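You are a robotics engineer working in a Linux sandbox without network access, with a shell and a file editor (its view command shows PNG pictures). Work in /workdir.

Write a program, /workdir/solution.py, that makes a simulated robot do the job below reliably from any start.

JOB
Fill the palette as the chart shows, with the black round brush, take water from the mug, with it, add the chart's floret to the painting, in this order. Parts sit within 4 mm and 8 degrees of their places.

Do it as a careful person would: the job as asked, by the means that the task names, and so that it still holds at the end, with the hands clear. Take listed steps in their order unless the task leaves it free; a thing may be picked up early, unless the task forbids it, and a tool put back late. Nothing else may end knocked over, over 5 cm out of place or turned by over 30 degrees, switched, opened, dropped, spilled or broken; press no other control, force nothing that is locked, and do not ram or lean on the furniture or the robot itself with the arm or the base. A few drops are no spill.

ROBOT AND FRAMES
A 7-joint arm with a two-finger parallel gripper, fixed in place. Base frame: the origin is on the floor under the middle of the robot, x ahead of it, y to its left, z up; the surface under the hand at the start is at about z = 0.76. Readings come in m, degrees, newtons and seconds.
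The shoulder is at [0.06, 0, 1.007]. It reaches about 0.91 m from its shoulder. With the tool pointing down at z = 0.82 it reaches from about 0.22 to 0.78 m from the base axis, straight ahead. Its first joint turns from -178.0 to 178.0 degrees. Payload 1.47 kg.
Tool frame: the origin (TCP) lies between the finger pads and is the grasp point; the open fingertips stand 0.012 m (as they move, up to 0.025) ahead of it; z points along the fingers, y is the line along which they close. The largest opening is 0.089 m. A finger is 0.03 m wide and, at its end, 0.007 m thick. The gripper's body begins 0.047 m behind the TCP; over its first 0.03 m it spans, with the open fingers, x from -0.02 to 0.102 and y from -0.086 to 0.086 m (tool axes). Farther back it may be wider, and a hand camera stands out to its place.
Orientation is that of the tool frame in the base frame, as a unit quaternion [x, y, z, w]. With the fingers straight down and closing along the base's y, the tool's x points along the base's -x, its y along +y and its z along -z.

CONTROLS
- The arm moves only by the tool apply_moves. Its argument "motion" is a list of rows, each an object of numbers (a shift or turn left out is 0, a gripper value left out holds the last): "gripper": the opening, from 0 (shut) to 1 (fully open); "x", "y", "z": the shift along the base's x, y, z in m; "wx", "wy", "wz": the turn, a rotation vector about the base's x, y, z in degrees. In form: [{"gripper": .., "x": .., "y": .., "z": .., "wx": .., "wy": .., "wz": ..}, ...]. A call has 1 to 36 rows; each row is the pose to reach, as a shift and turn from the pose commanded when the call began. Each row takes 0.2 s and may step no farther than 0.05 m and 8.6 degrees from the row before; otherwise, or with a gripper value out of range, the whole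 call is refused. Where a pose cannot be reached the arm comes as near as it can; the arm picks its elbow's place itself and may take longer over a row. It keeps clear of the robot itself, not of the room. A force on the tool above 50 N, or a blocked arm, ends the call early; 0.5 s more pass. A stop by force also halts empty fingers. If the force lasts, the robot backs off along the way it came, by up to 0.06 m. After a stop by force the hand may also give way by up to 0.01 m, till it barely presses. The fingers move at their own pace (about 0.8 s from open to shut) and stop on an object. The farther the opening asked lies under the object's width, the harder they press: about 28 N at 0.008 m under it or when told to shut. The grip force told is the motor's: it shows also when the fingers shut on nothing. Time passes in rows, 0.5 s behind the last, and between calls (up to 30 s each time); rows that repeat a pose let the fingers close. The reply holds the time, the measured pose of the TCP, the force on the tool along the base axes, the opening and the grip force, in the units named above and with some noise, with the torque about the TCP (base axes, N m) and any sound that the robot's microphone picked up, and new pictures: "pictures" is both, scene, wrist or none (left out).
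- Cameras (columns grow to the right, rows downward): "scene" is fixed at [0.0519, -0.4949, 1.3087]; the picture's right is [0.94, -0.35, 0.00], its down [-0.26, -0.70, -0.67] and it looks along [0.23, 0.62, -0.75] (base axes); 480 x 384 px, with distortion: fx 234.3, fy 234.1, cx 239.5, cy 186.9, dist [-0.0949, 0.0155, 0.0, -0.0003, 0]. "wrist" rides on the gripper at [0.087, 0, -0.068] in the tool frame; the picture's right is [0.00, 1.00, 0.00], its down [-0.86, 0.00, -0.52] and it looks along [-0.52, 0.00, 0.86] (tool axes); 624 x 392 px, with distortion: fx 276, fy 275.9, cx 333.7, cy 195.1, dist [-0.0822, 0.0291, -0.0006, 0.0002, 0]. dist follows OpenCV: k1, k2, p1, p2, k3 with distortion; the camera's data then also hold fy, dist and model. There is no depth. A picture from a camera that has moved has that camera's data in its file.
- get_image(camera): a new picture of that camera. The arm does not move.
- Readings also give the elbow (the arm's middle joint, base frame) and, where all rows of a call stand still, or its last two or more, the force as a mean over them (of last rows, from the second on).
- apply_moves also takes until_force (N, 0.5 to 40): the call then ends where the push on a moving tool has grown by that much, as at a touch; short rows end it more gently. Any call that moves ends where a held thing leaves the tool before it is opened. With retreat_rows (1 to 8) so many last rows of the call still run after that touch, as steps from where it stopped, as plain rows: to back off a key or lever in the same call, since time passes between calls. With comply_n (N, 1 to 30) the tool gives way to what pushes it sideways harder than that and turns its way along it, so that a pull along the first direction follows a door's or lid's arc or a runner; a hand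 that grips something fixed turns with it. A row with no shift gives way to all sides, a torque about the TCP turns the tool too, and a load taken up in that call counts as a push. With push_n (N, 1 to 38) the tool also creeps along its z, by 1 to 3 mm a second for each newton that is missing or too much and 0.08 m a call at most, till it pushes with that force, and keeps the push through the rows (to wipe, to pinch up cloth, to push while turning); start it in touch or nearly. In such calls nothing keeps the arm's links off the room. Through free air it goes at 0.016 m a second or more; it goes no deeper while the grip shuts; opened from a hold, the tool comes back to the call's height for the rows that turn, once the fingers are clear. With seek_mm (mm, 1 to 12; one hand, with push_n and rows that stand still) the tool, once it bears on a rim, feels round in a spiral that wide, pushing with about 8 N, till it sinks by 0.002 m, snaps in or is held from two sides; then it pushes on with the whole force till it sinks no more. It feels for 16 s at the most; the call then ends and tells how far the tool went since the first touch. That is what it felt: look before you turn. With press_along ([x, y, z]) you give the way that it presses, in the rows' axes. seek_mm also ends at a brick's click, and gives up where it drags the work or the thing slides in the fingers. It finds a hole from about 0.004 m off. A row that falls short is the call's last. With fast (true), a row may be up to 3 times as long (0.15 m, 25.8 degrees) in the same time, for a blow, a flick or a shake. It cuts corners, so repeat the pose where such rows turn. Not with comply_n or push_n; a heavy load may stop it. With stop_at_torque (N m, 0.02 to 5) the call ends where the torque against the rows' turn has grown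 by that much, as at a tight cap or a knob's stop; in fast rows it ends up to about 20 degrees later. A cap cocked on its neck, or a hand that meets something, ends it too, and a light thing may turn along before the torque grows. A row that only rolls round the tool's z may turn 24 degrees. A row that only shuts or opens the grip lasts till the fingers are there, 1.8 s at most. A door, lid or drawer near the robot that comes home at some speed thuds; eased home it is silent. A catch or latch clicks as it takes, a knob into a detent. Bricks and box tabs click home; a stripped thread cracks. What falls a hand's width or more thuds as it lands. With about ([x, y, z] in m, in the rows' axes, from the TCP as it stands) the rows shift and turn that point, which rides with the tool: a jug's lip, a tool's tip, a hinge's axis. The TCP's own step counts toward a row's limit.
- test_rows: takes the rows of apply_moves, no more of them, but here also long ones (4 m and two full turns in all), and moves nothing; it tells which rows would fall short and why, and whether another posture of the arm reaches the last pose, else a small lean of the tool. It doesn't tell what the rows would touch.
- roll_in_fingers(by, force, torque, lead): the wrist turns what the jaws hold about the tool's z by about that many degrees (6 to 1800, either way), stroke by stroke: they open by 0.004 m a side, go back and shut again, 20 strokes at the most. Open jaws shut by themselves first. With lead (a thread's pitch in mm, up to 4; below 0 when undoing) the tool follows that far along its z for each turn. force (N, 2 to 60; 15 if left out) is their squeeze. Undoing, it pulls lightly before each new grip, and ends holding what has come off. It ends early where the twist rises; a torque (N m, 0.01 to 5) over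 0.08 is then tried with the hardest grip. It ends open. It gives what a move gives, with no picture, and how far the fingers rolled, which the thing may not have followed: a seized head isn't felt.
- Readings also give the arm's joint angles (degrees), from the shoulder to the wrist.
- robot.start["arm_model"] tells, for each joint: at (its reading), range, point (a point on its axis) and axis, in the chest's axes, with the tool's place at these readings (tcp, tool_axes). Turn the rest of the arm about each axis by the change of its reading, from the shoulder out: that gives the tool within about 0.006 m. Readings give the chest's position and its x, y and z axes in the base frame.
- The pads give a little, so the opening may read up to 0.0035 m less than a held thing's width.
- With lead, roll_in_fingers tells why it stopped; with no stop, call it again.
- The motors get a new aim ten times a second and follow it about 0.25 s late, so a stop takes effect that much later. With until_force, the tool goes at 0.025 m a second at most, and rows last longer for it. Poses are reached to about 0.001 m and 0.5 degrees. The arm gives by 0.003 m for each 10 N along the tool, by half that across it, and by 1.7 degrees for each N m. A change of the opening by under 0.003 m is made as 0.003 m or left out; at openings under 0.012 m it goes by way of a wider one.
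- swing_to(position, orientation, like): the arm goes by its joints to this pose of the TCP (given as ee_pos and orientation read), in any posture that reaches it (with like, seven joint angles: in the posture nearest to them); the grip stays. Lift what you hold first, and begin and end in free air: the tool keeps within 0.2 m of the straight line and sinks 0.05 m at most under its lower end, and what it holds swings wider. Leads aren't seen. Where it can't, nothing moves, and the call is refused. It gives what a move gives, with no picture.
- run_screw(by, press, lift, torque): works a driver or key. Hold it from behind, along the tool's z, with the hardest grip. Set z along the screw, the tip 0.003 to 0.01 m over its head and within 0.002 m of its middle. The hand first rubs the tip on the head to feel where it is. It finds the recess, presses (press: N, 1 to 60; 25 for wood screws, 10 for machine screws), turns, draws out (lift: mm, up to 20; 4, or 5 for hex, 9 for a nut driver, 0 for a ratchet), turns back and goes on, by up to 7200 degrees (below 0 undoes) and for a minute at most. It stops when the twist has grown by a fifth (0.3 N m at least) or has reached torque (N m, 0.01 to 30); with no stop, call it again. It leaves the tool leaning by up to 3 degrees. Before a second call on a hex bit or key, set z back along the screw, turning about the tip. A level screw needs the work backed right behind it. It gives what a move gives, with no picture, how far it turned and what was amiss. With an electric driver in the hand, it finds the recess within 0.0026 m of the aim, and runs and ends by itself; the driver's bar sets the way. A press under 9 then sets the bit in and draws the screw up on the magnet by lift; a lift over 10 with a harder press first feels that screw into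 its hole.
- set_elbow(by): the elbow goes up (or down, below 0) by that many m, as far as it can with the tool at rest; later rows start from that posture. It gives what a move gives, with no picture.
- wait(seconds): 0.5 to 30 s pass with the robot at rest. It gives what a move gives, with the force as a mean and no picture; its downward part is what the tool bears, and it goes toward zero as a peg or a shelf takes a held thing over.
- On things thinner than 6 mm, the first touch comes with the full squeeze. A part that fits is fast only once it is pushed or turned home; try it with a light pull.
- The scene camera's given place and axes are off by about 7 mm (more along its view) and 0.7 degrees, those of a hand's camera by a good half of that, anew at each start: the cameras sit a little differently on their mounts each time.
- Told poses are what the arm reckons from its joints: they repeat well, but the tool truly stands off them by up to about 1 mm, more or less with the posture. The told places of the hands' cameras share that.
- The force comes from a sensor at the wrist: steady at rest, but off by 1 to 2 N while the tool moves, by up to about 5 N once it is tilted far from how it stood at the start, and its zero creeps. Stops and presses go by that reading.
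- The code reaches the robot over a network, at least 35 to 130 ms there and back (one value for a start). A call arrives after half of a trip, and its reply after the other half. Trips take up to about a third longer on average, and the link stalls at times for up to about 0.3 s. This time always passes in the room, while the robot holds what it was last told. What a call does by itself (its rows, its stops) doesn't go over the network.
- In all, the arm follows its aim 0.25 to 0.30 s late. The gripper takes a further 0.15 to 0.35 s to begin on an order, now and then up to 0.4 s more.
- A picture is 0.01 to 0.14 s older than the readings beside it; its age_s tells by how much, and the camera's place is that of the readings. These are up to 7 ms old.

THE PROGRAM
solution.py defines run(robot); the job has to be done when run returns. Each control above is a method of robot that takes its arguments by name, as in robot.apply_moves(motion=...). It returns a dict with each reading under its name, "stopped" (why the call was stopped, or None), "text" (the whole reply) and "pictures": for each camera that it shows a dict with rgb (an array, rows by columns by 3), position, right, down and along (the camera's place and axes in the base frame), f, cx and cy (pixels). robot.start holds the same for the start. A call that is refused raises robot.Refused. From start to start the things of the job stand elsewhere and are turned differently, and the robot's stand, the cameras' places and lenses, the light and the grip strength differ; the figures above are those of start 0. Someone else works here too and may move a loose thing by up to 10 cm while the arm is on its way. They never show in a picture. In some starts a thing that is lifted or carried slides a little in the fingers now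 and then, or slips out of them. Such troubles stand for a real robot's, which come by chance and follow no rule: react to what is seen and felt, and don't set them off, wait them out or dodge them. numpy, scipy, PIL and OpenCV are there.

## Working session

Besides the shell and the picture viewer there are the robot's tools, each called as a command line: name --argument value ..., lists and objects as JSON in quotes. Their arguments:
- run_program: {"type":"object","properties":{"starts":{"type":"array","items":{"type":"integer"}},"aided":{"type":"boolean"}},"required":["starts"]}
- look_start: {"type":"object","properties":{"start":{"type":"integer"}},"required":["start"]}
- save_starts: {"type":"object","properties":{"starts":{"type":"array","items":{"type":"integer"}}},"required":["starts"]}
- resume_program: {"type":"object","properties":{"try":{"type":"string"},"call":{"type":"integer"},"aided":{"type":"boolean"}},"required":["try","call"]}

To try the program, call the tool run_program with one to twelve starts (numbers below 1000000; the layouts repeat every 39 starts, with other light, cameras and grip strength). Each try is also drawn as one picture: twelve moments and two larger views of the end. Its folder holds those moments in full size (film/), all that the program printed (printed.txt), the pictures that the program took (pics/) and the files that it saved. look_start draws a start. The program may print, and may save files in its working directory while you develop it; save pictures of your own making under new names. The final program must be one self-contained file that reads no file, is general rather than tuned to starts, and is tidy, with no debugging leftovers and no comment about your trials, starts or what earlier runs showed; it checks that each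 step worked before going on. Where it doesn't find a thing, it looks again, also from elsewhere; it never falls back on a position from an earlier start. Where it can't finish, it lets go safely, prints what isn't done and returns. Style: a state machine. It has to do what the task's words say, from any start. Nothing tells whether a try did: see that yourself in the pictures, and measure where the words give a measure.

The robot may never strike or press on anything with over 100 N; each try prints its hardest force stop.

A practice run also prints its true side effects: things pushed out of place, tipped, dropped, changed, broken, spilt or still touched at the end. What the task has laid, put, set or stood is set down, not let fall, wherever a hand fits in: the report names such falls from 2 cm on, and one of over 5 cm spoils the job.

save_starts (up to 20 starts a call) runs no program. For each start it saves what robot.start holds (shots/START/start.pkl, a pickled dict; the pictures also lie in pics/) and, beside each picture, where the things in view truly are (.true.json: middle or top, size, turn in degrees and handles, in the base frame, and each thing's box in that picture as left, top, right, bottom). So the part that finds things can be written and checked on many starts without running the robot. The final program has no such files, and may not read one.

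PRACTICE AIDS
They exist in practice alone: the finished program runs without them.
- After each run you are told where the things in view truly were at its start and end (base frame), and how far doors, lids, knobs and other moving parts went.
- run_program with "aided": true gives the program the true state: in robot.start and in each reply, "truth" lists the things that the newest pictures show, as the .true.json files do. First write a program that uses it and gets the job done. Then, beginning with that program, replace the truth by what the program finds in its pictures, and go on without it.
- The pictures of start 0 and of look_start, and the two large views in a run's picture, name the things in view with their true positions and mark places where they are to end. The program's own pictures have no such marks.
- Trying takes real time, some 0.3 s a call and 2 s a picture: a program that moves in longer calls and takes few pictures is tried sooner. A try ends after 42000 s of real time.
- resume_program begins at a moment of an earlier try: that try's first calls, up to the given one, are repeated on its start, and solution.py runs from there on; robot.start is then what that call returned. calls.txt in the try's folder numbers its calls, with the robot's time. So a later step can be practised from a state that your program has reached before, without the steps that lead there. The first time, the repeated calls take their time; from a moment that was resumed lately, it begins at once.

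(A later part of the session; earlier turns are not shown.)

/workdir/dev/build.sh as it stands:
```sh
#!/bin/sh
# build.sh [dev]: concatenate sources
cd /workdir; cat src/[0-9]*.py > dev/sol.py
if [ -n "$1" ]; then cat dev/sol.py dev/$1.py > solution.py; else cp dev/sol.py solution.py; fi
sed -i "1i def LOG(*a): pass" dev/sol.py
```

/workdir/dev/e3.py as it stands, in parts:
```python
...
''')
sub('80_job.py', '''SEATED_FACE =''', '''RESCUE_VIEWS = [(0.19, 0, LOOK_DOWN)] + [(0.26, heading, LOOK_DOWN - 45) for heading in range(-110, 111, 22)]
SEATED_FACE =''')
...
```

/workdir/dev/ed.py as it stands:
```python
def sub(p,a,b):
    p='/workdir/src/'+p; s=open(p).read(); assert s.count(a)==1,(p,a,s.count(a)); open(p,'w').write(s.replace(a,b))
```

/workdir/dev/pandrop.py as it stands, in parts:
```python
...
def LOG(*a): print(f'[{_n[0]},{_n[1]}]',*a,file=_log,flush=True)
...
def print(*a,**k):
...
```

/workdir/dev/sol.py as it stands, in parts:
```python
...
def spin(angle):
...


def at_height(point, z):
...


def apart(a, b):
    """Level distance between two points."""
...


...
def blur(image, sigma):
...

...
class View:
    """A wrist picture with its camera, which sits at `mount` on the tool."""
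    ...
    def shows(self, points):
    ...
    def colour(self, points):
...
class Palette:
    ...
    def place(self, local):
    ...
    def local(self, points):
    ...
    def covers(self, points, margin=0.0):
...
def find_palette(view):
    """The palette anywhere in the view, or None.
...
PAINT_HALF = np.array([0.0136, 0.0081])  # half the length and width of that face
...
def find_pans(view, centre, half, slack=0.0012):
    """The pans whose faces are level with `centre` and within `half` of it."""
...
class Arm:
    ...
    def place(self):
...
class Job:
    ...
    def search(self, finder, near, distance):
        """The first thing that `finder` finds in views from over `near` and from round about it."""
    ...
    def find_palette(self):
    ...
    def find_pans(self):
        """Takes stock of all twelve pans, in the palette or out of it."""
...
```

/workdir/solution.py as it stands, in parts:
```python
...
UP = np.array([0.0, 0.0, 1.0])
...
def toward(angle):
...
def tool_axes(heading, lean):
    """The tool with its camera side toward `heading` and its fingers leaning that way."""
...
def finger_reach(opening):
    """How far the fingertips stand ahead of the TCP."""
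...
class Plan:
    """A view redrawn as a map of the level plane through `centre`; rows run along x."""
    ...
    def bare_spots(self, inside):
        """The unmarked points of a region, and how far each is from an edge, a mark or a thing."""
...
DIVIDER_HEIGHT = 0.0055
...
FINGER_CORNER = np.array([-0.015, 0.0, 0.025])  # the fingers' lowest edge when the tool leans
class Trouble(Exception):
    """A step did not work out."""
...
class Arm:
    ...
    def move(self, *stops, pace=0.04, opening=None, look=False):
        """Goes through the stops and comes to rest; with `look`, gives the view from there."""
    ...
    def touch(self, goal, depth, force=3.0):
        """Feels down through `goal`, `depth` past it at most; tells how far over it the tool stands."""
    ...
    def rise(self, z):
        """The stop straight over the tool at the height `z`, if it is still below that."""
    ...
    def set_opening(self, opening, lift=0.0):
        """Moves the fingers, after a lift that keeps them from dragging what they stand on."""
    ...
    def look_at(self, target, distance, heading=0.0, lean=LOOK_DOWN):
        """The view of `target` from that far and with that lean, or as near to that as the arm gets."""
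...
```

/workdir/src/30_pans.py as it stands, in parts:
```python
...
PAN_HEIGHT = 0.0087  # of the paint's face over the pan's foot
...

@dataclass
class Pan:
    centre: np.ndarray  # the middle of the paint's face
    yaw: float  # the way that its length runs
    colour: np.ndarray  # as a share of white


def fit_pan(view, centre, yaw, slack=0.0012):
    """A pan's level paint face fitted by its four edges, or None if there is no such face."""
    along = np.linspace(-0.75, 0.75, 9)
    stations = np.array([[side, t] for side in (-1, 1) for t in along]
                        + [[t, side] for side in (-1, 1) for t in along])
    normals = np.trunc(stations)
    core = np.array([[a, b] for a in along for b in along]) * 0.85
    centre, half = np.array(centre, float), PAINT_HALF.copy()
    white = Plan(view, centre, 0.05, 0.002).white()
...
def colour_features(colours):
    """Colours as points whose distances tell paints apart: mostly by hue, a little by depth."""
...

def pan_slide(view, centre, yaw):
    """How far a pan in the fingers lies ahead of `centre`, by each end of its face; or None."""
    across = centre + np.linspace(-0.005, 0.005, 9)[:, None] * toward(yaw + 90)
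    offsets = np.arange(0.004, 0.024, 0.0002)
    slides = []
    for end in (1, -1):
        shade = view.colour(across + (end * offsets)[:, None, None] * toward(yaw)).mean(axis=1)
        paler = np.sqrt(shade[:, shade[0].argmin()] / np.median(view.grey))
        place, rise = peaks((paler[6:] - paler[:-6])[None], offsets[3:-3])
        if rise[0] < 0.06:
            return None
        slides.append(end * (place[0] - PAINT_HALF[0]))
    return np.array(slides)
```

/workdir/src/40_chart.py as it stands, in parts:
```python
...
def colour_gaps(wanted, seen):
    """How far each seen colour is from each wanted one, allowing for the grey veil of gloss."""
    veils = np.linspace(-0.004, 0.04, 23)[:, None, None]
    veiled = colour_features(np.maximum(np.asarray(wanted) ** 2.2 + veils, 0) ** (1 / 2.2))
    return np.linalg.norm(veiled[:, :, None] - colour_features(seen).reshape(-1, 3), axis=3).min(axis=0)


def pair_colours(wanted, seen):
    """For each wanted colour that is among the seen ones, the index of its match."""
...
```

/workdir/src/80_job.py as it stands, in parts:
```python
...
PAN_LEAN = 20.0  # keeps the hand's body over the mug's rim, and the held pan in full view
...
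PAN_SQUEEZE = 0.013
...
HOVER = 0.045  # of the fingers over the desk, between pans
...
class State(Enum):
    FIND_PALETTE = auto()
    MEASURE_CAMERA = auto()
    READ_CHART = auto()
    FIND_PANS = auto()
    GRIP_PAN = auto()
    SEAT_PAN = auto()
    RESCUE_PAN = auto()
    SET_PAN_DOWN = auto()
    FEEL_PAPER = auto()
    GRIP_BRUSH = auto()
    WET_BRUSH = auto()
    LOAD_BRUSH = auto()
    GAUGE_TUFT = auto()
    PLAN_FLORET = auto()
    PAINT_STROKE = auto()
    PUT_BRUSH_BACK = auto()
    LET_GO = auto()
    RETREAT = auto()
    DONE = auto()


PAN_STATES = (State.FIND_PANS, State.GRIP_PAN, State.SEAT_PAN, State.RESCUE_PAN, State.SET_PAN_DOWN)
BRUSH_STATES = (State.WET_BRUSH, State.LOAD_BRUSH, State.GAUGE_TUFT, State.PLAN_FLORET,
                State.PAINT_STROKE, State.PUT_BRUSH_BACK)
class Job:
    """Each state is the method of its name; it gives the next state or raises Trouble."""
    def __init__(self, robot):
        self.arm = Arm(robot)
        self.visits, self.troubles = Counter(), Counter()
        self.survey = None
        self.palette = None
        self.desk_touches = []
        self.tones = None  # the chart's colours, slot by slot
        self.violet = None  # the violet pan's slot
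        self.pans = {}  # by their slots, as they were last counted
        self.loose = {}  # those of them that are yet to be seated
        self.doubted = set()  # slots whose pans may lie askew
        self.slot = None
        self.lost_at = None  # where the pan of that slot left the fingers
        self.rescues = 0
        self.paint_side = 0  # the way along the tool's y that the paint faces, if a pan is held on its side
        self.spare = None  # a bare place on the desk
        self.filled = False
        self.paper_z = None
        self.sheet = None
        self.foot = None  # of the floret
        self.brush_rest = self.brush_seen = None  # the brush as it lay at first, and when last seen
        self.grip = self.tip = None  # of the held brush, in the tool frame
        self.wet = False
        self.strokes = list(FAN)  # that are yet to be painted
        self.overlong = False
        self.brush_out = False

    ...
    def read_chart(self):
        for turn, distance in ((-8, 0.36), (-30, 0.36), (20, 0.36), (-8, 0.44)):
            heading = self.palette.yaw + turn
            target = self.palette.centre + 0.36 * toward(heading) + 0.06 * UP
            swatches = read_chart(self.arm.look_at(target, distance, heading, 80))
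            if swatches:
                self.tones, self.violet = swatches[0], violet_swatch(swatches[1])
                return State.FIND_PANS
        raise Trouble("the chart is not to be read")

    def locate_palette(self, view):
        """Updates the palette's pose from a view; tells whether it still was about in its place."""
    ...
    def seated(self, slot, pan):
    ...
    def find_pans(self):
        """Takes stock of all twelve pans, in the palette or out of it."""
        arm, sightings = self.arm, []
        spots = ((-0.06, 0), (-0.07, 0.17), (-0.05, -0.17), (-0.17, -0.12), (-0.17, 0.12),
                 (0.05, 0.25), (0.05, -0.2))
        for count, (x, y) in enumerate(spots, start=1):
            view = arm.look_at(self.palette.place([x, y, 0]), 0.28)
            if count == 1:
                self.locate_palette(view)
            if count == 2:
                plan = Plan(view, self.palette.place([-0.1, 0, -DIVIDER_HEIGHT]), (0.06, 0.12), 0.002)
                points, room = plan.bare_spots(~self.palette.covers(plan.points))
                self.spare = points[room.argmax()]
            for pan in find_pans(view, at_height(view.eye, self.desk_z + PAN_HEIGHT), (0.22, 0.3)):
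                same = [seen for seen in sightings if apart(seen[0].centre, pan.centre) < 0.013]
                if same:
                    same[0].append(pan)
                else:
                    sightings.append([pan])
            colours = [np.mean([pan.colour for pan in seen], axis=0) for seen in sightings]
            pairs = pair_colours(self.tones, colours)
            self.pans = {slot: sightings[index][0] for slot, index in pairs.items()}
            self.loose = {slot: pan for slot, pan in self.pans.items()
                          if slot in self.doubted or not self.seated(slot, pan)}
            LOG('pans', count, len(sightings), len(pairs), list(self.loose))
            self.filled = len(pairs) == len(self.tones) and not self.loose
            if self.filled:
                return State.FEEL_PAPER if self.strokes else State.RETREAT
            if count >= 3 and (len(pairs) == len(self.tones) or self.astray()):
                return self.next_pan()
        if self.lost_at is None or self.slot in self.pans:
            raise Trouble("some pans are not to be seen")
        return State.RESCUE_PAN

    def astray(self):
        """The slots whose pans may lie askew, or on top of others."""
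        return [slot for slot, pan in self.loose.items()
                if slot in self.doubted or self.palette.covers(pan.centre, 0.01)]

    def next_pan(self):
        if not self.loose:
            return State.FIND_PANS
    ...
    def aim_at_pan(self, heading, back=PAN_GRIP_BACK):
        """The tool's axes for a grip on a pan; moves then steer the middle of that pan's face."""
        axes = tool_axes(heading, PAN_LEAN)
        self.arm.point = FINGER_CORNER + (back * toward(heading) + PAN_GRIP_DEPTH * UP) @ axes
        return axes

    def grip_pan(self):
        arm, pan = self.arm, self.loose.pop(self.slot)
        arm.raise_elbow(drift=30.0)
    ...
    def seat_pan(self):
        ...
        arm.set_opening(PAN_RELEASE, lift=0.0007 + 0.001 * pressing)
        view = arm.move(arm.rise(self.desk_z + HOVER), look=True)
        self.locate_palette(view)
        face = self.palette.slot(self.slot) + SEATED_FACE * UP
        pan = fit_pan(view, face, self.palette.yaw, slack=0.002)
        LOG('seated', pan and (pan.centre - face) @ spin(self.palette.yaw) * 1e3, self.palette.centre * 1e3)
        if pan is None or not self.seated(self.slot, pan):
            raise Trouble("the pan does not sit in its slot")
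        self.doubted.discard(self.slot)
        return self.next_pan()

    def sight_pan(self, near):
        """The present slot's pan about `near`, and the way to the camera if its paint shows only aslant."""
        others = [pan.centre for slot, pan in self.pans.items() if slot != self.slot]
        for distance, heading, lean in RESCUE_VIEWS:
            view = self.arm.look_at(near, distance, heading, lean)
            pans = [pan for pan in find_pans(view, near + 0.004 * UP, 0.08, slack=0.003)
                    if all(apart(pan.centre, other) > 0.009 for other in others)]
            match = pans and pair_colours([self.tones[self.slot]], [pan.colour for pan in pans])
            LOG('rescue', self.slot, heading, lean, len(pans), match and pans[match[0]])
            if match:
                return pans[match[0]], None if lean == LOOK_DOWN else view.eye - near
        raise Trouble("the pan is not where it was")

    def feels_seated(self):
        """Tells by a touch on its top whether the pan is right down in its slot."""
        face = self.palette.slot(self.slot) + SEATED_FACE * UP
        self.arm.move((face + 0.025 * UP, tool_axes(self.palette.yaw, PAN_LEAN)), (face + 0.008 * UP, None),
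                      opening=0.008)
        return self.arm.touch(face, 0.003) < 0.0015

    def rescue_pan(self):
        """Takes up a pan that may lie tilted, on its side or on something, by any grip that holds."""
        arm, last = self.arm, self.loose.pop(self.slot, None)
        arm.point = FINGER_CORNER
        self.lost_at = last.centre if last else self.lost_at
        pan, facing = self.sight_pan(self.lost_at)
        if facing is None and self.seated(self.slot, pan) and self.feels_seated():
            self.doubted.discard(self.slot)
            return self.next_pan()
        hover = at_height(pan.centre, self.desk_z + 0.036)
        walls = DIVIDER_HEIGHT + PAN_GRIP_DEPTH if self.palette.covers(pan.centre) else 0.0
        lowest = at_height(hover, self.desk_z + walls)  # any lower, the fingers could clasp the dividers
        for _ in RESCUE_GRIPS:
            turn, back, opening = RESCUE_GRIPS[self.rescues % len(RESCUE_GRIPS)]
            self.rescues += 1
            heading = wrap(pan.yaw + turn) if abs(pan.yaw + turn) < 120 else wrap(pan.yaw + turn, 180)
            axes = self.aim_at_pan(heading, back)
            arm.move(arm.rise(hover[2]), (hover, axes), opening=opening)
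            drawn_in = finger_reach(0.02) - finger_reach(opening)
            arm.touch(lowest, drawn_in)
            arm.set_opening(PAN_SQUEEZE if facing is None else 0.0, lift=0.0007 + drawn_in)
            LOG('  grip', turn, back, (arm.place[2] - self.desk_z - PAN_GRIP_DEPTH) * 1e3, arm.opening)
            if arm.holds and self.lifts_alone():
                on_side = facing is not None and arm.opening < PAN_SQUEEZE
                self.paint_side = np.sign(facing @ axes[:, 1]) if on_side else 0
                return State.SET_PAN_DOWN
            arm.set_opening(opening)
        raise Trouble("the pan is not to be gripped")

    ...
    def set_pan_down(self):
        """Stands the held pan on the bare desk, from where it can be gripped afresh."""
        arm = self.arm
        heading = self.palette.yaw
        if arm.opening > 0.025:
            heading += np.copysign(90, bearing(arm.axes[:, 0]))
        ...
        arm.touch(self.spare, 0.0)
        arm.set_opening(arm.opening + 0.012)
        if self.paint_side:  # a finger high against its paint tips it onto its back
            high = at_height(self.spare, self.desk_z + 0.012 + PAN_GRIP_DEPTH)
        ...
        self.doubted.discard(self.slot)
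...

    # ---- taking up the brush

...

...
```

View /workdir/v/c.png

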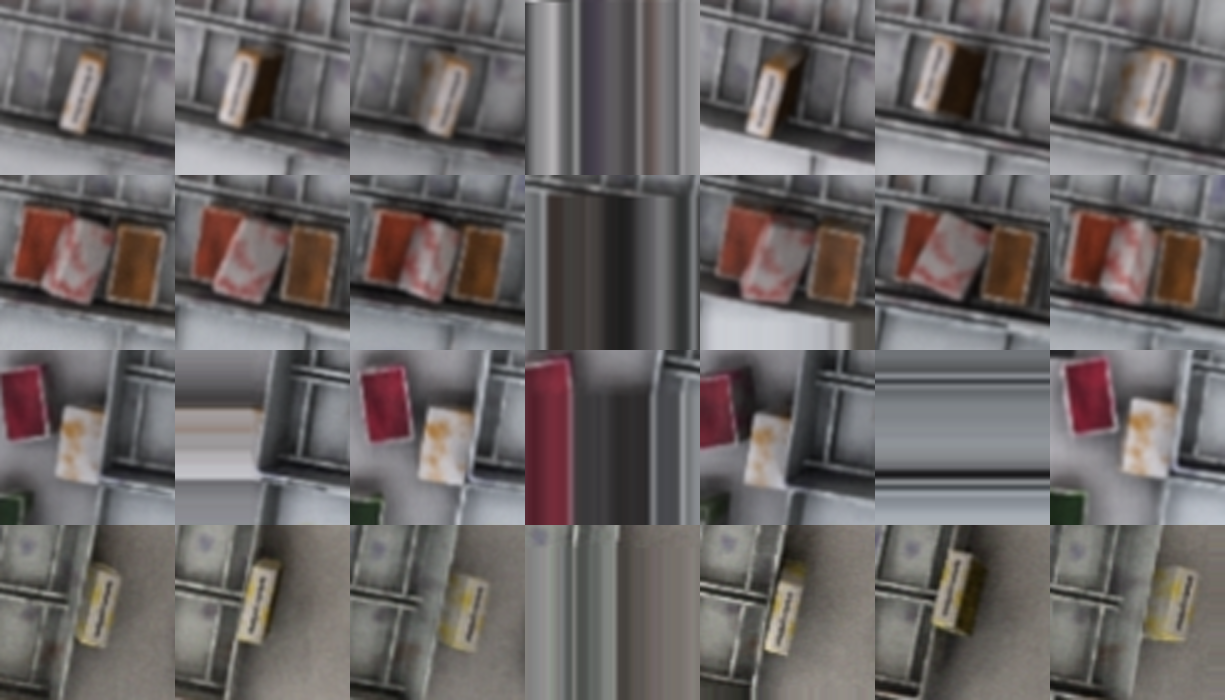

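```bash
cd /workdir; cat > dev/t28.py <<'E'
import pickle,glob,sys,re,cv2,numpy as np,os
from sol import *
np.set_printoptions(suppress=True,precision=1)
N='lemon ochre orange scarlet rose violet ultra turq sap sienna grey lamp'.split()
def load(f,mount):
    o=pickle.load(open(f,'rb')); v=View(o,mount)
    T={t['name']:t for t in o['truth']}
    p=find_palette(v); p=Palette(at_height(p.centre,.7655),p.yaw)
    return v,p,find_pans(v,at_height(v.eye,.7687),(.22,.3)),T
if not os.path.exists('v/cases.pkl'):
  cases=[]
  for d in sorted(glob.glob('runs/03[01]_start*')):
    log=open(d+'/log.txt').read()
    mount=np.array(re.search(r'cal \[([^\]]*)\]',log).group(1).split(),float)/1e3
    ref=load(sorted(glob.glob(d+'/*find_pans.pkl'))[0],mount)
    for n,slot in re.findall(r'\[(\d+),\d+\] TESTDROP (\d+)',log):
        now=load(glob.glob(f'{d}/{int(n)+1:03d}_*.pkl')[0],mount)
        t=[t for k,t in now[3].items() if N[int(slot)] in k and 'pan' in k]
        if t and t[0].get('tilt',0)>25: cases.append((d,ref[:3],now[:3],t[0]))
  pickle.dump(cases,open('v/cases.pkl','wb'))
cases=pickle.load(open('v/cases.pkl','rb')); ims=[]
for d,ref,now,t in cases:
    c=np.array(t['centre']); now=(now[0],now[1],[p for p in now[2] if apart(p.centre,c)>.009])
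    x,y=np.mgrid[-50:51,-70:71]*.001
    grid=at_height(now[1].local(c+[.01,.02,0]),.006)+np.stack([x,y,0*x],-1)
    valid=np.ones(x.shape,bool); maps=[]
    for v,p,pans in (ref,now):
        pts=p.place(grid); maps.append(blur(np.log(v.colour(pts)+30),1.)); valid&=v.shows(pts)
        for pan in pans: valid&=(abs((pts-pan.centre)@spin(pan.yaw))[...,:2]>PAINT_HALF+(.004 if p.covers(pan.centre) else .012)).any(-1)
    df=maps[1]-maps[0]; df-=np.median(df[valid],axis=0); df*=valid[...,None]
    out=[]
    for ch in (np.clip(abs(df).max(-1)-.05,0,.25),np.clip(df.max(-1)-.03,0,.25),np.clip(abs(df-blur(df,4.)).max(-1)-.03,0,.15)*valid):
        sc=cv2.GaussianBlur(ch,(0,0),sigmaX=6,sigmaY=9); b=np.unravel_index(sc.argmax(),sc.shape)
        out.append(((now[1].place(grid[b])-c)[:2]*1e3,round(float(sc.max()),3)))
    print(d[5:],t['name'][:8],t['tilt'],*out)
    ims.append(np.vstack([(np.exp(maps[1])-30)[...,::-1],128+df[...,::-1]*250]).clip(0,255))
cv2.imwrite('v/c.png',cv2.resize(np.hstack(ims),None,fx=1.3,fy=1.3))
E
python3 dev/t28.py
```

```text
030_start1 violet p 30 (array([-9.4,  2.3]), 0.201) (array([56.9, 78.5]), 0.03) (array([-0.5,  1.2]), 0.108)
030_start108 lemon ye 90 (array([-7.7,  2. ]), 0.23) (array([5.8, 3.5]), 0.126) (array([0.3, 1.5]), 0.111)
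030_start5 lemon ye 87 (array([-3.7,  1.2]), 0.225) (array([5.7, 2.5]), 0.115) (array([ 2. , -0.9]), 0.122)
031_start1 scarlet  150 (array([-15.9,   6.6]), 0.157) (array([ 8.1, -1. ]), 0.113) (array([11.4,  0.4]), 0.082)
031_start108 yellow o 90 (array([-8.6,  8.4]), 0.172) (array([ 9.5, -3.3]), 0.104) (array([ 3.8, -1.2]), 0.099)
031_start12 lemon ye 90 (array([-16. ,   6.7]), 0.14) (array([3.3, 0.9]), 0.105) (array([2.5, 2.1]), 0.074)
031_start5 yellow o 180 (array([-17.8,   4.2]), 0.135) (array([3.1, 1.9]), 0.079) (array([-14.9,   3.7]), 0.066)[ WARN:0@100.260] global loadsave.cpp:1063 imwrite_ Unsupported depth image for selected encoder is fallbacked to CV_8U.
```

View /workdir/v/c.png

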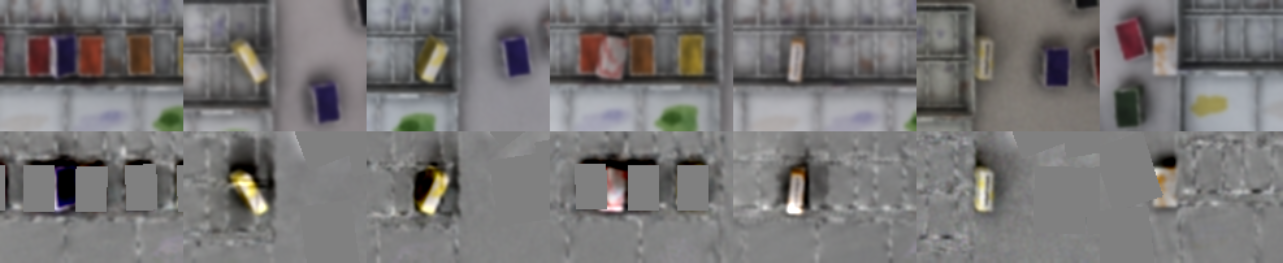

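```bash
cd /workdir && cat > dev/e4.py <<'E'
from ed import sub
import re
sub('30_pans.py', '''def fit_pan(view,''', '''@dataclass
class Stock:
    """A view of the palette's surroundings, with the pans that were then counted, by their slots."""
    view: View
    palette: Palette
    pans: dict


def fit_pan(view,''')
sub('30_pans.py', '''def pan_slide(''', '''def tumbled_pan(before, after, slot, near):
    """A pan about `near` whose paint does not show, as a pale patch that was not there before; or None."""
    x, y = np.mgrid[-70:71, -90:91] * 0.001
    grid = at_height(after.palette.local(near), 0.009) + np.stack([x, y, 0 * x], axis=-1)
    plain, shades = np.ones(x.shape, bool), []
    for stock in (before, after):
        points = stock.palette.place(grid)
        shades.append(blur(np.log(stock.view.colour(points) + 30), 1.0))
        plain &= stock.view.shows(points)
        for other, pan in stock.pans.items():
            if stock is before or other != slot:
                half = PAINT_HALF + (0.004 if stock.palette.covers(pan.centre) else 0.012)
                plain &= (abs((points - pan.centre) @ spin(pan.yaw))[..., :2] > half).any(axis=2)
    change = shades[1] - shades[0]
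    paler = np.clip((change - np.median(change, axis=(0, 1))).max(axis=2) - 0.03, 0, 0.25) * plain
    score = ndimage.gaussian_filter(paler, (9, 6), mode="constant")
    LOG('tumbled', score.max(), after.palette.place(grid.reshape(-1, 3)[score.argmax()]) * 1e3)
    if score.max() < 0.045:
        return None
    return Pan(after.palette.place(grid.reshape(-1, 3)[score.argmax()]), after.palette.yaw, np.ones(3))


def pan_slide(''')
s=open('/workdir/src/80_job.py').read()
sub('80_job.py', re.search(r'RESCUE_VIEWS = .*\n',s).group(0), '''ROLL_LEANS = (-8.0, 70.0)  # between which a pan, held by its ends, tips onto its next side
''')
sub('80_job.py', '''    SET_PAN_DOWN = auto()
''', '''    SET_PAN_DOWN = auto()
    RIGHT_PAN = auto()
''')
sub('80_job.py', '''State.RESCUE_PAN, State.SET_PAN_DOWN)
BRUSH''', '''State.RESCUE_PAN, State.SET_PAN_DOWN,
              State.RIGHT_PAN)
BRUSH''')
sub('80_job.py', '''        self.pans = {}  # by their slots, as they were last counted
        self.loose = {}  # those of them that are yet to be seated
''', '''        self.stock = self.full_stock = None  # the latest count, and the last with all pans in order
        self.loose = {}  # the pans that are yet to be seated, by their slots
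''')
sub('80_job.py', '''where the pan of that slot left the fingers''', '''where a pan last left the fingers''')
sub('80_job.py', re.search(r'        self.paint_side = 0  #.*\n',s).group(0), '')
a=s.index('            if count == 1:\n'); b=s.index('    def astray(self)')
sub('80_job.py', s[a:b], '''            if count == 1:
                self.locate_palette(view)
                self.stock = Stock(view, self.palette, {})
            if count == 2:
                plan = Plan(view, self.palette.place([-0.1, 0, -DIVIDER_HEIGHT]), (0.06, 0.12), 0.002)
                points, room = plan.bare_spots(~self.palette.covers(plan.points))
                self.spare = points[room.argmax()]
            for pan in find_pans(view, at_height(view.eye, self.desk_z + PAN_HEIGHT), (0.22, 0.3)):
                same = [seen for seen in sightings if apart(seen[0].centre, pan.centre) < 0.013]
                if same:
                    same[0].append(pan)
                else:
                    sightings.append([pan])
            colours = [np.mean([pan.colour for pan in seen], axis=0) for seen in sightings]
            pairs = pair_colours(self.tones, colours)
            missing = set(range(len(self.tones))) - set(pairs)
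            self.stock.pans = {slot: sightings[index][0] for slot, index in pairs.items()}
            self.loose = {slot: pan for slot, pan in self.stock.pans.items()
                          if slot in self.doubted or not self.seated(slot, pan)}
            LOG('pans', count, len(sightings), missing, list(self.loose))
            self.filled = not missing and not self.loose
            if self.filled:
                return State.FEEL_PAPER if self.strokes else State.RETREAT
            if count >= 3 and self.astray():
                return self.next_pan()
            if count >= 3 and not missing:
                self.full_stock = self.stock
                return self.next_pan()
        if self.lost_at is None or not missing:
            raise Trouble("some pans are not to be seen")
        self.slot = self.slot if self.slot in missing else min(missing)
        return State.RESCUE_PAN

'''.replace(' or not missing:',':'))
a=s.index('    def sight_pan(self'); b=s.index('    def feels_seated(self)')
sub('80_job.py', s[a:b], '''    def sight_pan(self, near):
        """The present slot's pan from close above, if it lies about `near` with its paint up."""
        self.arm.point = FINGER_CORNER
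        others = [pan.centre for slot, pan in self.stock.pans.items() if slot != self.slot]
        pans = [pan for pan in find_pans(self.arm.look_at(near, 0.19), near + 0.004 * UP, 0.07, slack=0.003)
                if all(apart(pan.centre, other) > 0.009 for other in others)]
        match = pair_colours([self.tones[self.slot]], [pan.colour for pan in pans])
        LOG('sight', self.slot, len(pans), match and (pans[match[0]].centre * 1e3, pans[match[0]].yaw))
        return pans[match[0]] if match else None

''')
sub('80_job.py', '''        arm.point = FINGER_CORNER
        self.lost_at = last.centre if last else self.lost_at
        pan, facing = self.sight_pan(self.lost_at)
        if facing is None and self.seated(self.slot, pan) and self.feels_seated():
''', '''        self.lost_at = last.centre if last else self.lost_at
        upright = self.sight_pan(self.lost_at)
        pan = upright or tumbled_pan(self.full_stock or self.stock, self.stock, self.slot, self.lost_at)
        if pan is None:
            raise Trouble("the pan is not where it was")
        if upright and self.seated(self.slot, pan) and self.feels_seated():
''')
sub('80_job.py', 'PAN_SQUEEZE if facing is None else 0.0', 'PAN_SQUEEZE if upright else 0.0')
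sub('80_job.py', '''                on_side = facing is not None and arm.opening < PAN_SQUEEZE
                self.paint_side = np.sign(facing @ axes[:, 1]) if on_side else 0
''', '')
a=s.index('        if self.paint_side:  #'); b=s.index('    # ---- taking up the brush')
sub('80_job.py', s[a:b], '''        self.doubted.discard(self.slot)
        self.rescues = 0
        return State.RIGHT_PAN

    def right_pan(self):
        """Rolls the pan that was set down by a quarter turn, unless its paint is up."""
        arm = self.arm
        arm.point = FINGER_CORNER
        if find_pans(arm.look_at(self.spare, 0.19), self.spare + PAN_HEIGHT * UP, 0.04):
            return State.FIND_PANS
        heading = self.palette.yaw - np.copysign(90, self.spare[1])
        before, after = (tool_axes(heading, lean) for lean in ROLL_LEANS)
        corner = self.spare - 0.007 * toward(heading)
        arm.move((at_height(corner, arm.place[2]), before), (corner + 0.03 * UP, None), opening=0.056)
        arm.touch(corner, 0.002)
        arm.set_opening(PAN_SQUEEZE, lift=0.0005 + finger_reach(0.03) - finger_reach(0.056))
        LOG('right', arm.opening, (arm.place - corner) * 1e3, self.spare * 1e3)
        if not arm.holds:
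            raise Trouble("the fingers missed the pan")
        arm.move((corner + 0.02 * UP, None), (self.spare + 0.015 * UP, after))
        arm.touch(self.spare, 0.002)
        LOG(' rolled', arm.opening, (arm.place - self.spare) * 1e3, arm.reply['stopped'], arm.reply['joint angles'])
        arm.set_opening(arm.opening + 0.012)
        arm.move(arm.rise(self.desk_z + HOVER), (self.spare + HOVER * UP, tool_axes(heading, PAN_LEAN)))
        return State.RIGHT_PAN

''')
sub('40_chart.py', 'colour_features(seen).reshape(-1, 3), axis=3).min(axis=0)', 'seen, axis=3).min(axis=0)')
sub('40_chart.py', '''    return np.linalg.norm(veiled[:, :, None] - seen''', '''    seen = colour_features(np.reshape(seen, (-1, 3)))
    return np.linalg.norm(veiled[:, :, None] - seen''')
p='/workdir/dev/pandrop.py'; s=open(p).read()
s=s.replace("[:k+4]","[:k+3]").replace("    return State.FIND_PANS\nJob.seat_pan","    self.lost_at = at_height(arm.place, self.desk_z + PAN_HEIGHT)\n    return State.FIND_PANS\nJob.seat_pan")
s+='''
_sp=Job.sight_pan
def sp(self,near):
    r=_sp(self,near)
    LOG('TRUE',[(t['name'][:9],t['centre'],t['yaw'],t.get('tilt')) for t in self.arm.reply['truth'] if 'paint pan' in t['name'] and (t.get('tilt',0)>8 or t['centre'][2]>.767)],near*1e3)
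    return r
Job.sight_pan=sp
'''
open(p,'w').write(s)
E
python3 dev/e4.py && sh dev/build.sh pandrop && python3 -m py_compile solution.py
```

```text
(no output)
```

run_program --starts '[108,1,5,12]' --aided true

```text
start 108: the program ran to its end; ended at 791 s after 350 calls; force stops 0; side effects: none; picture: runs/032_start108/film.png
truly, at the start (base frame, m): lemon yellow paint pan middle [0.512, 0.164, 0.764], turned -80.0 degrees; yellow ochre paint pan middle [0.523, -0.219, 0.764], turned -85.0 degrees; orange paint pan middle [0.473, -0.23, 0.764], turned -86.0 degrees; scarlet paint pan middle [0.602, 0.208, 0.764], turned -86.0 degrees; rose paint pan middle [0.524, -0.151, 0.764], turned -97.0 degrees; violet paint pan middle [0.594, 0.154, 0.764], turned -94.0 degrees; ultramarine paint pan middle [0.57, -0.223, 0.764], turned -87.0 degrees; turquoise paint pan middle [0.437, 0.207, 0.764], turned -95.0 degrees; sap green paint pan middle [0.578, -0.167, 0.764], turned -100.0 degrees; burnt sienna paint pan middle [0.451, 0.161, 0.764], turned -76.0 degrees; blue grey paint pan middle [0.526, 0.2, 0.764], turned -89.0 degrees; lamp black paint pan middle [0.477, -0.18, 0.764], turned -97.0 degrees; black round brush middle [0.705, -0.056, 0.774], turned -57.0 degrees; marbled mug middle [0.722, -0.247, 0.812], turned -91.0 degrees; begun flower painting middle [0.749, -0.003, 0.769], its own corners [[0.678, 0.075, 0.769], [0.651, -0.041, 0.769], [0.821, -0.081, 0.769], [0.848, 0.035, 0.769]], 100% lying open; folding palette middle [0.524, 0.003, 0.766], turned -101.0 degrees
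truly, at the end (base frame, m): lemon yellow paint pan middle [0.565, 0.1, 0.766], turned -100.0 degrees; yellow ochre paint pan middle [0.56, 0.061, 0.766], turned -100.0 degrees; orange paint pan middle [0.426, 0.076, 0.764], turned -103.0 degrees; scarlet paint pan middle [0.43, 0.075, 0.773], turned -100.0 degrees; rose paint pan middle [0.52, -0.166, 0.764], turned -106.0 degrees; violet paint pan middle [0.594, 0.154, 0.764], turned -94.0 degrees; ultramarine paint pan middle [0.57, -0.223, 0.764], turned -87.0 degrees; turquoise paint pan middle [0.437, 0.207, 0.764], turned -95.0 degrees; sap green paint pan middle [0.578, -0.167, 0.764], turned -100.0 degrees; burnt sienna paint pan middle [0.452, 0.163, 0.764], turned -76.0 degrees; blue grey paint pan middle [0.526, 0.2, 0.764], turned -89.0 degrees; lamp black paint pan middle [0.477, -0.18, 0.764], turned -97.0 degrees; black round brush middle [0.705, -0.056, 0.774], turned -60.0 degrees; marbled mug middle [0.722, -0.247, 0.812], turned -91.0 degrees; begun flower painting middle [0.75, -0.003, 0.769], its own corners [[0.678, 0.075, 0.769], [0.651, -0.04, 0.769], [0.821, -0.081, 0.769], [0.848, 0.035, 0.769]], 100% lying open; folding palette middle [0.53, 0.009, 0.766], turned -100.0 degrees
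truly, parts that move: palette lid turns from 0 (shut) to 180 (open) degrees: 180 at the start, 180 to 180 on the way, 180 at the end
[60] SEAT_PAN: a move was stopped (stopped in row 5: the held thing left the tool; the commanded pose is now the measured one)
[89] RESCUE_PAN: the pan is not where it was
[97] RESCUE_PAN: the pan is not where it was
[105] RESCUE_PAN: the pan is not where it was
[113] RESCUE_PAN: the pan is not where it was
[113] Not done: filling the palette, taking water from the mug, painting the floret.

start 1: the program ran to its end; ended at 157 s after 66 calls; force stops 0; side effects: palette is still touched; pan yellow is still touched; picture: runs/032_start1/film.png
truly, at the start (base frame, m): lemon yellow paint pan middle [0.579, 0.175, 0.764], turned -90.0 degrees; yellow ochre paint pan middle [0.558, -0.224, 0.764], turned -112.0 degrees; orange paint pan middle [0.5, -0.247, 0.764], turned -119.0 degrees; scarlet paint pan middle [0.641, 0.211, 0.764], turned -95.0 degrees; rose paint pan middle [0.552, -0.165, 0.764], turned -89.0 degrees; violet paint pan middle [0.631, 0.171, 0.764], turned -89.0 degrees; ultramarine paint pan middle [0.619, -0.24, 0.764], turned -105.0 degrees; turquoise paint pan middle [0.478, 0.232, 0.764], turned -74.0 degrees; sap green paint pan middle [0.607, -0.16, 0.764], turned -92.0 degrees; burnt sienna paint pan middle [0.483, 0.181, 0.764], turned -95.0 degrees; blue grey paint pan middle [0.558, 0.218, 0.764], turned -99.0 degrees; lamp black paint pan middle [0.483, -0.163, 0.764], turned -84.0 degrees; black round brush middle [0.755, -0.056, 0.774], turned -57.0 degrees; marbled mug middle [0.765, -0.218, 0.812], turned -98.0 degrees; begun flower painting middle [0.799, -0.003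, 0.769], its own corners [[0.728, 0.075, 0.769], [0.701, -0.041, 0.769], [0.871, -0.081, 0.769], [0.898, 0.035, 0.769]], 100% lying open; eraser middle [0.58, 0.27, 0.766], turned -20.0 degrees
truly, at the end (base frame, m): lemon yellow paint pan middle [0.603, 0.135, 0.902], turned -83.0 degrees; yellow ochre paint pan middle [0.558, -0.224, 0.764], turned -112.0 degrees; orange paint pan middle [0.5, -0.247, 0.764], turned -119.0 degrees; scarlet paint pan middle [0.641, 0.211, 0.764], turned -95.0 degrees; rose paint pan middle [0.552, -0.165, 0.764], turned -89.0 degrees; violet paint pan middle [0.631, 0.171, 0.764], turned -89.0 degrees; ultramarine paint pan middle [0.619, -0.24, 0.764], turned -105.0 degrees; turquoise paint pan middle [0.478, 0.232, 0.764], turned -74.0 degrees; sap green paint pan middle [0.607, -0.16, 0.764], turned -92.0 degrees; burnt sienna paint pan middle [0.483, 0.181, 0.764], turned -95.0 degrees; blue grey paint pan middle [0.558, 0.218, 0.764], turned -99.0 degrees; lamp black paint pan middle [0.483, -0.163, 0.764], turned -84.0 degrees; marbled mug middle [0.765, -0.218, 0.812], turned -98.0 degrees; begun flower painting middle [0.846, -0.006, 0.769], its own corners [[0.773, 0.071, 0.769], [0.748, -0.045, 0.769], [0.918, -0.083, 0.769], [0.944, 0.033, 0.769]], 100% lying open; folding palette middle [0.605, 0.006, 0.903], turned -83.0 degrees; palette lid middle [0.695, 0.016, 0.899], turned to 182.0 degrees (shut 0.0, open 180.0)
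truly, parts that move: palette lid turns from 0 (shut) to 180 (open) degrees: 180 at the start, 180 to 182 on the way, 182 at the end
[16] SET_PAN_DOWN: a move fell short
[16] SET_PAN_DOWN: a move fell short
[16] SET_PAN_DOWN: a move fell short
[16] SET_PAN_DOWN: a move fell short
[16] LET_GO: a move fell short
[16] Not done: filling the palette, taking water from the mug, painting the floret.

start 5: the program ran to its end; ended at 1210 s after 505 calls; force stops 0; side effects: none; picture: runs/032_start5/film.png
truly, at the start (base frame, m): lemon yellow paint pan middle [0.505, 0.212, 0.764], turned -64.0 degrees; yellow ochre paint pan middle [0.523, -0.177, 0.764], turned -96.0 degrees; orange paint pan middle [0.438, -0.185, 0.764], turned -95.0 degrees; scarlet paint pan middle [0.563, 0.251, 0.764], turned -89.0 degrees; rose paint pan middle [0.513, -0.104, 0.764], turned -82.0 degrees; violet paint pan middle [0.571, 0.212, 0.764], turned -93.0 degrees; ultramarine paint pan middle [0.576, -0.164, 0.764], turned -92.0 degrees; turquoise paint pan middle [0.433, 0.285, 0.764], turned -88.0 degrees; sap green paint pan middle [0.566, -0.115, 0.764], turned -95.0 degrees; burnt sienna paint pan middle [0.455, 0.223, 0.764], turned -93.0 degrees; blue grey paint pan middle [0.491, 0.271, 0.764], turned -92.0 degrees; lamp black paint pan middle [0.426, -0.129, 0.764], turned -91.0 degrees; black round brush middle [0.705, -0.006, 0.774], turned -57.0 degrees; marbled mug middle [0.711, -0.168, 0.812], turned -93.0 degrees; begun flower painting middle [0.75, 0.047, 0.769], its own corners [[0.678, 0.125, 0.769], [0.651, 0.009, 0.769], [0.821, -0.031, 0.769], [0.848, 0.085, 0.769]], 100% lying open; blotting cloth middle [0.538, -0.337, 0.763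], its own corners [[0.446, -0.258, 0.763], [0.458, -0.425, 0.763], [0.625, -0.414, 0.766], [0.613, -0.248, 0.763]], 100% lying open
truly, at the end (base frame, m): lemon yellow paint pan middle [0.568, 0.168, 0.766], turned -99.0 degrees; yellow ochre paint pan middle [0.561, 0.13, 0.766], turned -99.0 degrees; orange paint pan middle [0.556, 0.092, 0.766], turned -99.0 degrees; scarlet paint pan middle [0.55, 0.054, 0.766], turned -99.0 degrees; rose paint pan middle [0.544, 0.016, 0.766], turned -99.0 degrees; violet paint pan middle [0.547, 0.035, 0.77], turned 81.0 degrees; ultramarine paint pan middle [0.576, -0.164, 0.764], turned -92.0 degrees; turquoise paint pan middle [0.433, 0.285, 0.764], turned -88.0 degrees; sap green paint pan middle [0.566, -0.115, 0.764], turned -95.0 degrees; burnt sienna paint pan middle [0.455, 0.224, 0.764], turned -93.0 degrees; blue grey paint pan middle [0.491, 0.271, 0.764], turned -92.0 degrees; lamp black paint pan middle [0.426, -0.129, 0.764], turned -91.0 degrees; black round brush middle [0.705, -0.006, 0.774], turned -63.0 degrees; marbled mug middle [0.711, -0.168, 0.812], turned -93.0 degrees; begun flower painting middle [0.75, 0.047, 0.769], its own corners [[0.678, 0.125, 0.769], [0.651, 0.009, 0.769], [0.821, -0.031, 0.769], [0.848, 0.085, 0.769]], 100% lying open; dark red round brush middle [0.676, -0.118, 0.783], turned -51.0 degrees
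truly, parts that move: palette lid turns from 0 (shut) to 180 (open) degrees: 180 at the start, 180 to 180 on the way, 180 at the end
[89] RESCUE_PAN: the pan is not to be gripped
[95] RESCUE_PAN: the pan is not to be gripped
[104] RESCUE_PAN: the pan is not to be gripped
[112] RESCUE_PAN: the pan is not to be gripped
[120] RESCUE_PAN: the pan is not to be gripped
[128] RESCUE_PAN: the pan is not to be gripped
[128] Not done: filling the palette, taking water from the mug, painting the floret.

start 12: the program ran to its end; ended at 1398 s after 601 calls; force stops 0; side effects: none; picture: runs/032_start12/film.png
truly, at the start (base frame, m): lemon yellow paint pan middle [0.55, 0.226, 0.764], turned -81.0 degrees; yellow ochre paint pan middle [0.564, -0.167, 0.764], turned -88.0 degrees; orange paint pan middle [0.477, -0.18, 0.764], turned -63.0 degrees; scarlet paint pan middle [0.62, 0.271, 0.764], turned -94.0 degrees; rose paint pan middle [0.57, -0.123, 0.764], turned -89.0 degrees; violet paint pan middle [0.615, 0.233, 0.764], turned -102.0 degrees; ultramarine paint pan middle [0.641, -0.158, 0.764], turned -84.0 degrees; turquoise paint pan middle [0.491, 0.276, 0.764], turned -83.0 degrees; sap green paint pan middle [0.644, -0.115, 0.764], turned -95.0 degrees; burnt sienna paint pan middle [0.495, 0.208, 0.764], turned -92.0 degrees; blue grey paint pan middle [0.559, 0.265, 0.764], turned -92.0 degrees; lamp black paint pan middle [0.479, -0.125, 0.764], turned -112.0 degrees; black round brush middle [0.755, -0.006, 0.774], turned -57.0 degrees; marbled mug middle [0.791, -0.185, 0.812], turned -94.0 degrees; begun flower painting middle [0.799, 0.047, 0.769], its own corners [[0.728, 0.125, 0.769], [0.701, 0.01, 0.769], [0.871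, -0.031, 0.769], [0.898, 0.085, 0.769]], 100% lying open; blotting cloth middle [0.588, -0.337, 0.763], its own corners [[0.496, -0.258, 0.763], [0.509, -0.425, 0.763], [0.675, -0.414, 0.766], [0.663, -0.247, 0.763]], 100% lying open
truly, at the end (base frame, m): lemon yellow paint pan middle [0.614, 0.146, 0.766], turned -101.0 degrees; yellow ochre paint pan middle [0.607, 0.109, 0.766], turned -102.0 degrees; orange paint pan middle [0.6, 0.071, 0.766], turned -101.0 degrees; scarlet paint pan middle [0.592, 0.034, 0.766], turned -102.0 degrees; rose paint pan middle [0.584, -0.003, 0.766], turned -102.0 degrees; violet paint pan middle [0.577, -0.042, 0.766], turned -99.0 degrees; ultramarine paint pan middle [0.576, 0.155, 0.766], turned -101.0 degrees; turquoise paint pan middle [0.569, 0.116, 0.766], turned -101.0 degrees; sap green paint pan middle [0.624, -0.036, 0.766], turned 79.0 degrees; burnt sienna paint pan middle [0.496, 0.212, 0.764], turned -92.0 degrees; blue grey paint pan middle [0.559, 0.265, 0.764], turned -92.0 degrees; lamp black paint pan middle [0.479, -0.125, 0.764], turned -112.0 degrees; black round brush middle [0.756, -0.006, 0.774], turned -58.0 degrees; marbled mug middle [0.791, -0.185, 0.812], turned -94.0 degrees; begun flower painting middle [0.8, 0.047, 0.769], its own corners [[0.728, 0.125, 0.769], [0.701, 0.01, 0.769], [0.871, -0.031, 0.769], [0.898, 0.085, 0.769]], 100% lying open; dark red round brush middle [0.756, -0.135, 0.783], turned -52.0 degrees
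truly, parts that move: palette lid turns from 0 (shut) to 180 (open) degrees: 180 at the start, 180 to 180 on the way, 180 at the end
[148] RESCUE_PAN: the pan is not to be gripped
[156] RESCUE_PAN: the pan is not to be gripped
[164] RESCUE_PAN: the pan is not to be gripped
[172] RESCUE_PAN: the pan is not to be gripped
[172] Not done: filling the palette, taking water from the mug, painting the floret.
```

```bash
cd /workdir; f(){ grep -vE "pans |elbow|held |MARK|seat|touch|fing|cal " $1 | sed -E 's/([0-9]\.[0-9]{3})[0-9]+/\1/g; s/array//g; s/  +/ /g' | cut -c1-170; }; echo == 1; f runs/032_start1/log.txt | tail -14 | head -9; echo == 108; f runs/032_start108/log.txt | grep -v share | head -42 | tail -36; echo == 5;  f runs/032_start5/log.txt | grep -v share | grep -A22 "TESTDROP 5"; echo == 12;  f runs/032_start12/log.txt | grep -v share | grep -A10 "TESTDROP 8"; for s in 5 12; do f runs/032_start$s/log.txt | grep -E "right|rolled|tumbled" | head -12; done
```

```text
== 1
[11,35] share 0.77
[14,44] sight 0 2 (([606.28, 129.73, 772.48]), -15.859)
[14,44] TRUE [] [606.44 129.64 768.48]
[14,48] grip 0 0.008 12.848 0.013
[14,53] grip 90 0.01 13.691 0.013
[14,58] grip -90 0.01 4.236 0.022
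[15,59] share 0.0
[16,60] lift [-1.1, 0.4, -1.0] None None
[16,61] PRINT SET_PAN_DOWN: a move fell short
== 108
[20,60] grip 90 0.01 17.851 0.0
[20,65] grip -90 0.01 8.749 0.03
[22,67] lift [-0.3, 0.1, -0.1] [525.01 5.38 765.38] [525.04 5.03 765.48]
[23,75] right 0.03 [-0.27 0.44 5.26] [420.26 39.96 760.02]
[23,77] rolled 0.03 [ 0.49 -0.25 9.27] stopped in row 7: the force on the tool changed by as much as was asked; the commanded pose now lies on the row's line, as far alon
[24,84] right 0.03 [ 0.35 -0.18 5.4 ] [420.26 39.96 760.02]
[24,86] rolled 0.03 [0.08 0.71 9.25] stopped in row 7: the force on the tool changed by as much as was asked; the commanded pose now lies on the row's line, as far along 
[25,93] right 0.030 [-0.02 -0.07 5.38] [420.26 39.96 760.02]
[25,95] rolled 0.030 [0.5 0.27 9.47] stopped in row 7: the force on the tool changed by as much as was asked; the commanded pose now lies on the row's line, as far along 
[33,126] TESTDROP 1 4 [3, 4, 5, 6, 7, 8, 9, 10]
[37,130] sight 1 1 (([ 531.65, -133.35, 772.82]), -7.462)
[37,130] TRUE [] [ 531.65 -133.23 768.82]
[37,134] grip 0 0.008 1.462 0.018
[39,136] lift [-0.5, -0.2, -0.1] [529.15 11.1 765.65] [529.27 10.89 765.44]
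[48,178] TESTDROP 2 5 [4, 5, 6, 7, 8, 9]
[52,182] sight 2 1 (([526.53, -68.02, 772.78]), -56.452)
[52,182] TRUE [('orange pa', [0.526, -0.068, 0.77], -146.0, 0)] [527.58 -69.59 768.78]
[52,186] grip 0 0.008 6.149 0.018
[54,188] lift [-0.4, 0.1, -0.2] [531.07 12.49 765.69] [531.05 12.77 765.89]
[64,214] sight 2 1 (([438.61, 49.53, 772.77]), -12.093)
[64,214] TRUE [] [437.96 49.49 768.77]
[64,218] grip 0 0.008 0.903 0.019
[66,220] lift [-0.8, 0.1, 0.0] [530.75 13.23 764.99] [530.65 12.89 765.16]
[74,258] TESTDROP 3 7 [3, 4, 5, 6, 7, 8]
[78,262] sight 3 2 (([557.14, 24.3 , 772.77]), -4.146)
[78,262] TRUE [('scarlet p', [0.557, 0.024, 0.775], -94.0, 0)] [560.86 24.58 768.77]
[78,266] grip 0 0.008 6.301 0.019
[80,268] lift [-0.3, 0.2, 0.0] [530.66 9.01 765.39] [530.74 8.89 765.37]
[89,289] sight 2 1 {}
[89,289] TRUE [('scarlet p', [0.43, 0.075, 0.773], -100.0, 0)] [560.86 24.58 768.77]
[89,289] tumbled 0.021 [576.26 82.79 774.57]
[89,289] PRINT RESCUE_PAN: the pan is not where it was
[97,309] sight 2 1 {}
[97,309] TRUE [('scarlet p', [0.43, 0.075, 0.773], -100.0, 0)] [560.86 24.58 768.77]
[97,309] tumbled 0.023 [577.31 82.6 774.57]
[97,309] PRINT RESCUE_PAN: the pan is not where it was
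== 5
[81,266] TESTDROP 5 7 [1, 2, 3, 4, 5, 6, 7, 8, 9]
[89,277] sight 5 1 {}
[89,277] TRUE [('violet pa', [0.538, 0.01, 0.772], 95.0, 151)] [526.96 -42.63 768.87]
[89,277] tumbled 0.117 [506.44 -79.34 774.67]
[89,281] grip 0 0.008 12.803 0.0
[89,286] grip 90 0.01 2.808 0.0
[89,291] grip -90 0.01 1.588 0.0
[89,296] grip 0 -0.004 1.815 0.0
[89,301] grip 0 0.018 2.135 0.0
[89,302] PRINT RESCUE_PAN: the pan is not to be gripped
[95,308] sight 11 1 {}
[95,308] TRUE [('violet pa', [0.54, 0.012, 0.772], 96.0, 151)] [538.7 -57.79 768.87]
[95,308] tumbled 0.118 [507.45 -77.22 774.67]
[95,312] grip 0 0.008 12.313 0.0
[95,317] grip 90 0.01 1.178 0.0
[95,322] grip -90 0.01 13.311 0.0
[95,327] grip 0 -0.004 0.953 0.0
[95,332] grip 0 0.018 0.526 0.0
[95,333] PRINT RESCUE_PAN: the pan is not to be gripped
[104,351] sight 4 1 (([540.08, 3.96, 772.87]), -8.245)
[104,351] TRUE [('violet pa', [0.542, 0.022, 0.772], 96.0, 150)] [538.7 -57.79 768.87]
[104,357] grip 0 0.008 18.691 0.012
[104,362] grip 90 0.01 13.496 0.012
== 12
[140,453] TESTDROP 8 2 [1, 2, 3, 4, 5, 6, 7, 8]
[148,467] sight 8 0 {}
[148,467] TRUE [('sap green', [0.623, -0.035, 0.766], 79.0, 180)] [601.52 -17. 769.13]
[148,467] tumbled 0.126 [636.15 -89.12 774.93]
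[148,471] grip 0 0.008 8.861 0.0
[148,476] grip 90 0.01 1.238 0.0
[148,481] grip -90 0.01 0.659 0.0
[148,486] grip 0 -0.004 9.027 0.0
[148,491] grip 0 0.018 8.188 0.0
[148,492] PRINT RESCUE_PAN: the pan is not to be gripped
[156,506] sight 8 0 {}
[46,136] tumbled 0.180 [501.65 -17.57 774.58]
[49,153] right 0.03 [ 0.09 -0.09 5. ] [426.48 120.22 760.08]
[49,155] rolled 0.03 [-0.18 0.48 9.4 ] stopped in row 7: the force on the tool changed by as much as was asked; the commanded pose now lies on the row's line, as far alon
[50,162] right 0.03 [ 0.18 -0.06 5.3 ] [426.48 120.22 760.08]
[50,164] rolled 0.03 [-0.3 -0.43 10.05] stopped in row 6: the force on the tool changed by as much as was asked; the commanded pose now lies on the row's line, as far alo
[89,277] tumbled 0.117 [506.44 -79.34 774.67]
[95,308] tumbled 0.118 [507.45 -77.22 774.67]
[112,395] tumbled 0.119 [567.11 -75.06 774.67]
[120,437] tumbled 0.121 [567.68 -72.02 774.67]
[128,479] tumbled 0.123 [569.23 -69.11 774.67]
[18,48] tumbled 0.173 [594.57 149.99 774.52]
[21,62] right 0.029 [0.45 0.55 5.67] [469.88 100.43 760.02]
[21,64] rolled 0.029 [-0.09 0.2 9.48] stopped in row 7: the force on the tool changed by as much as was asked; the commanded pose now lies on the row's line, as far along
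[22,71] right 0.029 [ 0.32 -0.03 5.78] [469.88 100.43 760.02]
[22,73] rolled 0.029 [-0.11 0.67 9.39] stopped in row 6: the force on the tool changed by as much as was asked; the commanded pose now lies on the row's line, as far alon
[80,249] tumbled 0.177 [586.52 -31.94 774.87]
[83,263] right 0.029 [ 0.04 -0.37 5.4 ] [470.11 107.89 760.37]
[83,265] rolled 0.029 [0.29 0.28 9.35] stopped in row 7: the force on the tool changed by as much as was asked; the commanded pose now lies on the row's line, as far alon
[84,272] right 0.029 [-0.51 0.14 5.05] [470.11 107.89 760.37]
[84,274] rolled 0.029 [1.4 0.3 9.45] stopped in row 7: the force on the tool changed by as much as was asked; the commanded pose now lies on the row's line, as far along 
[114,352] tumbled 0.111 [623.88 -41.17 774.93]
[117,366] right 0.029 [-0.22 0.65 4.87] [469.88 107.14 760.43]
```

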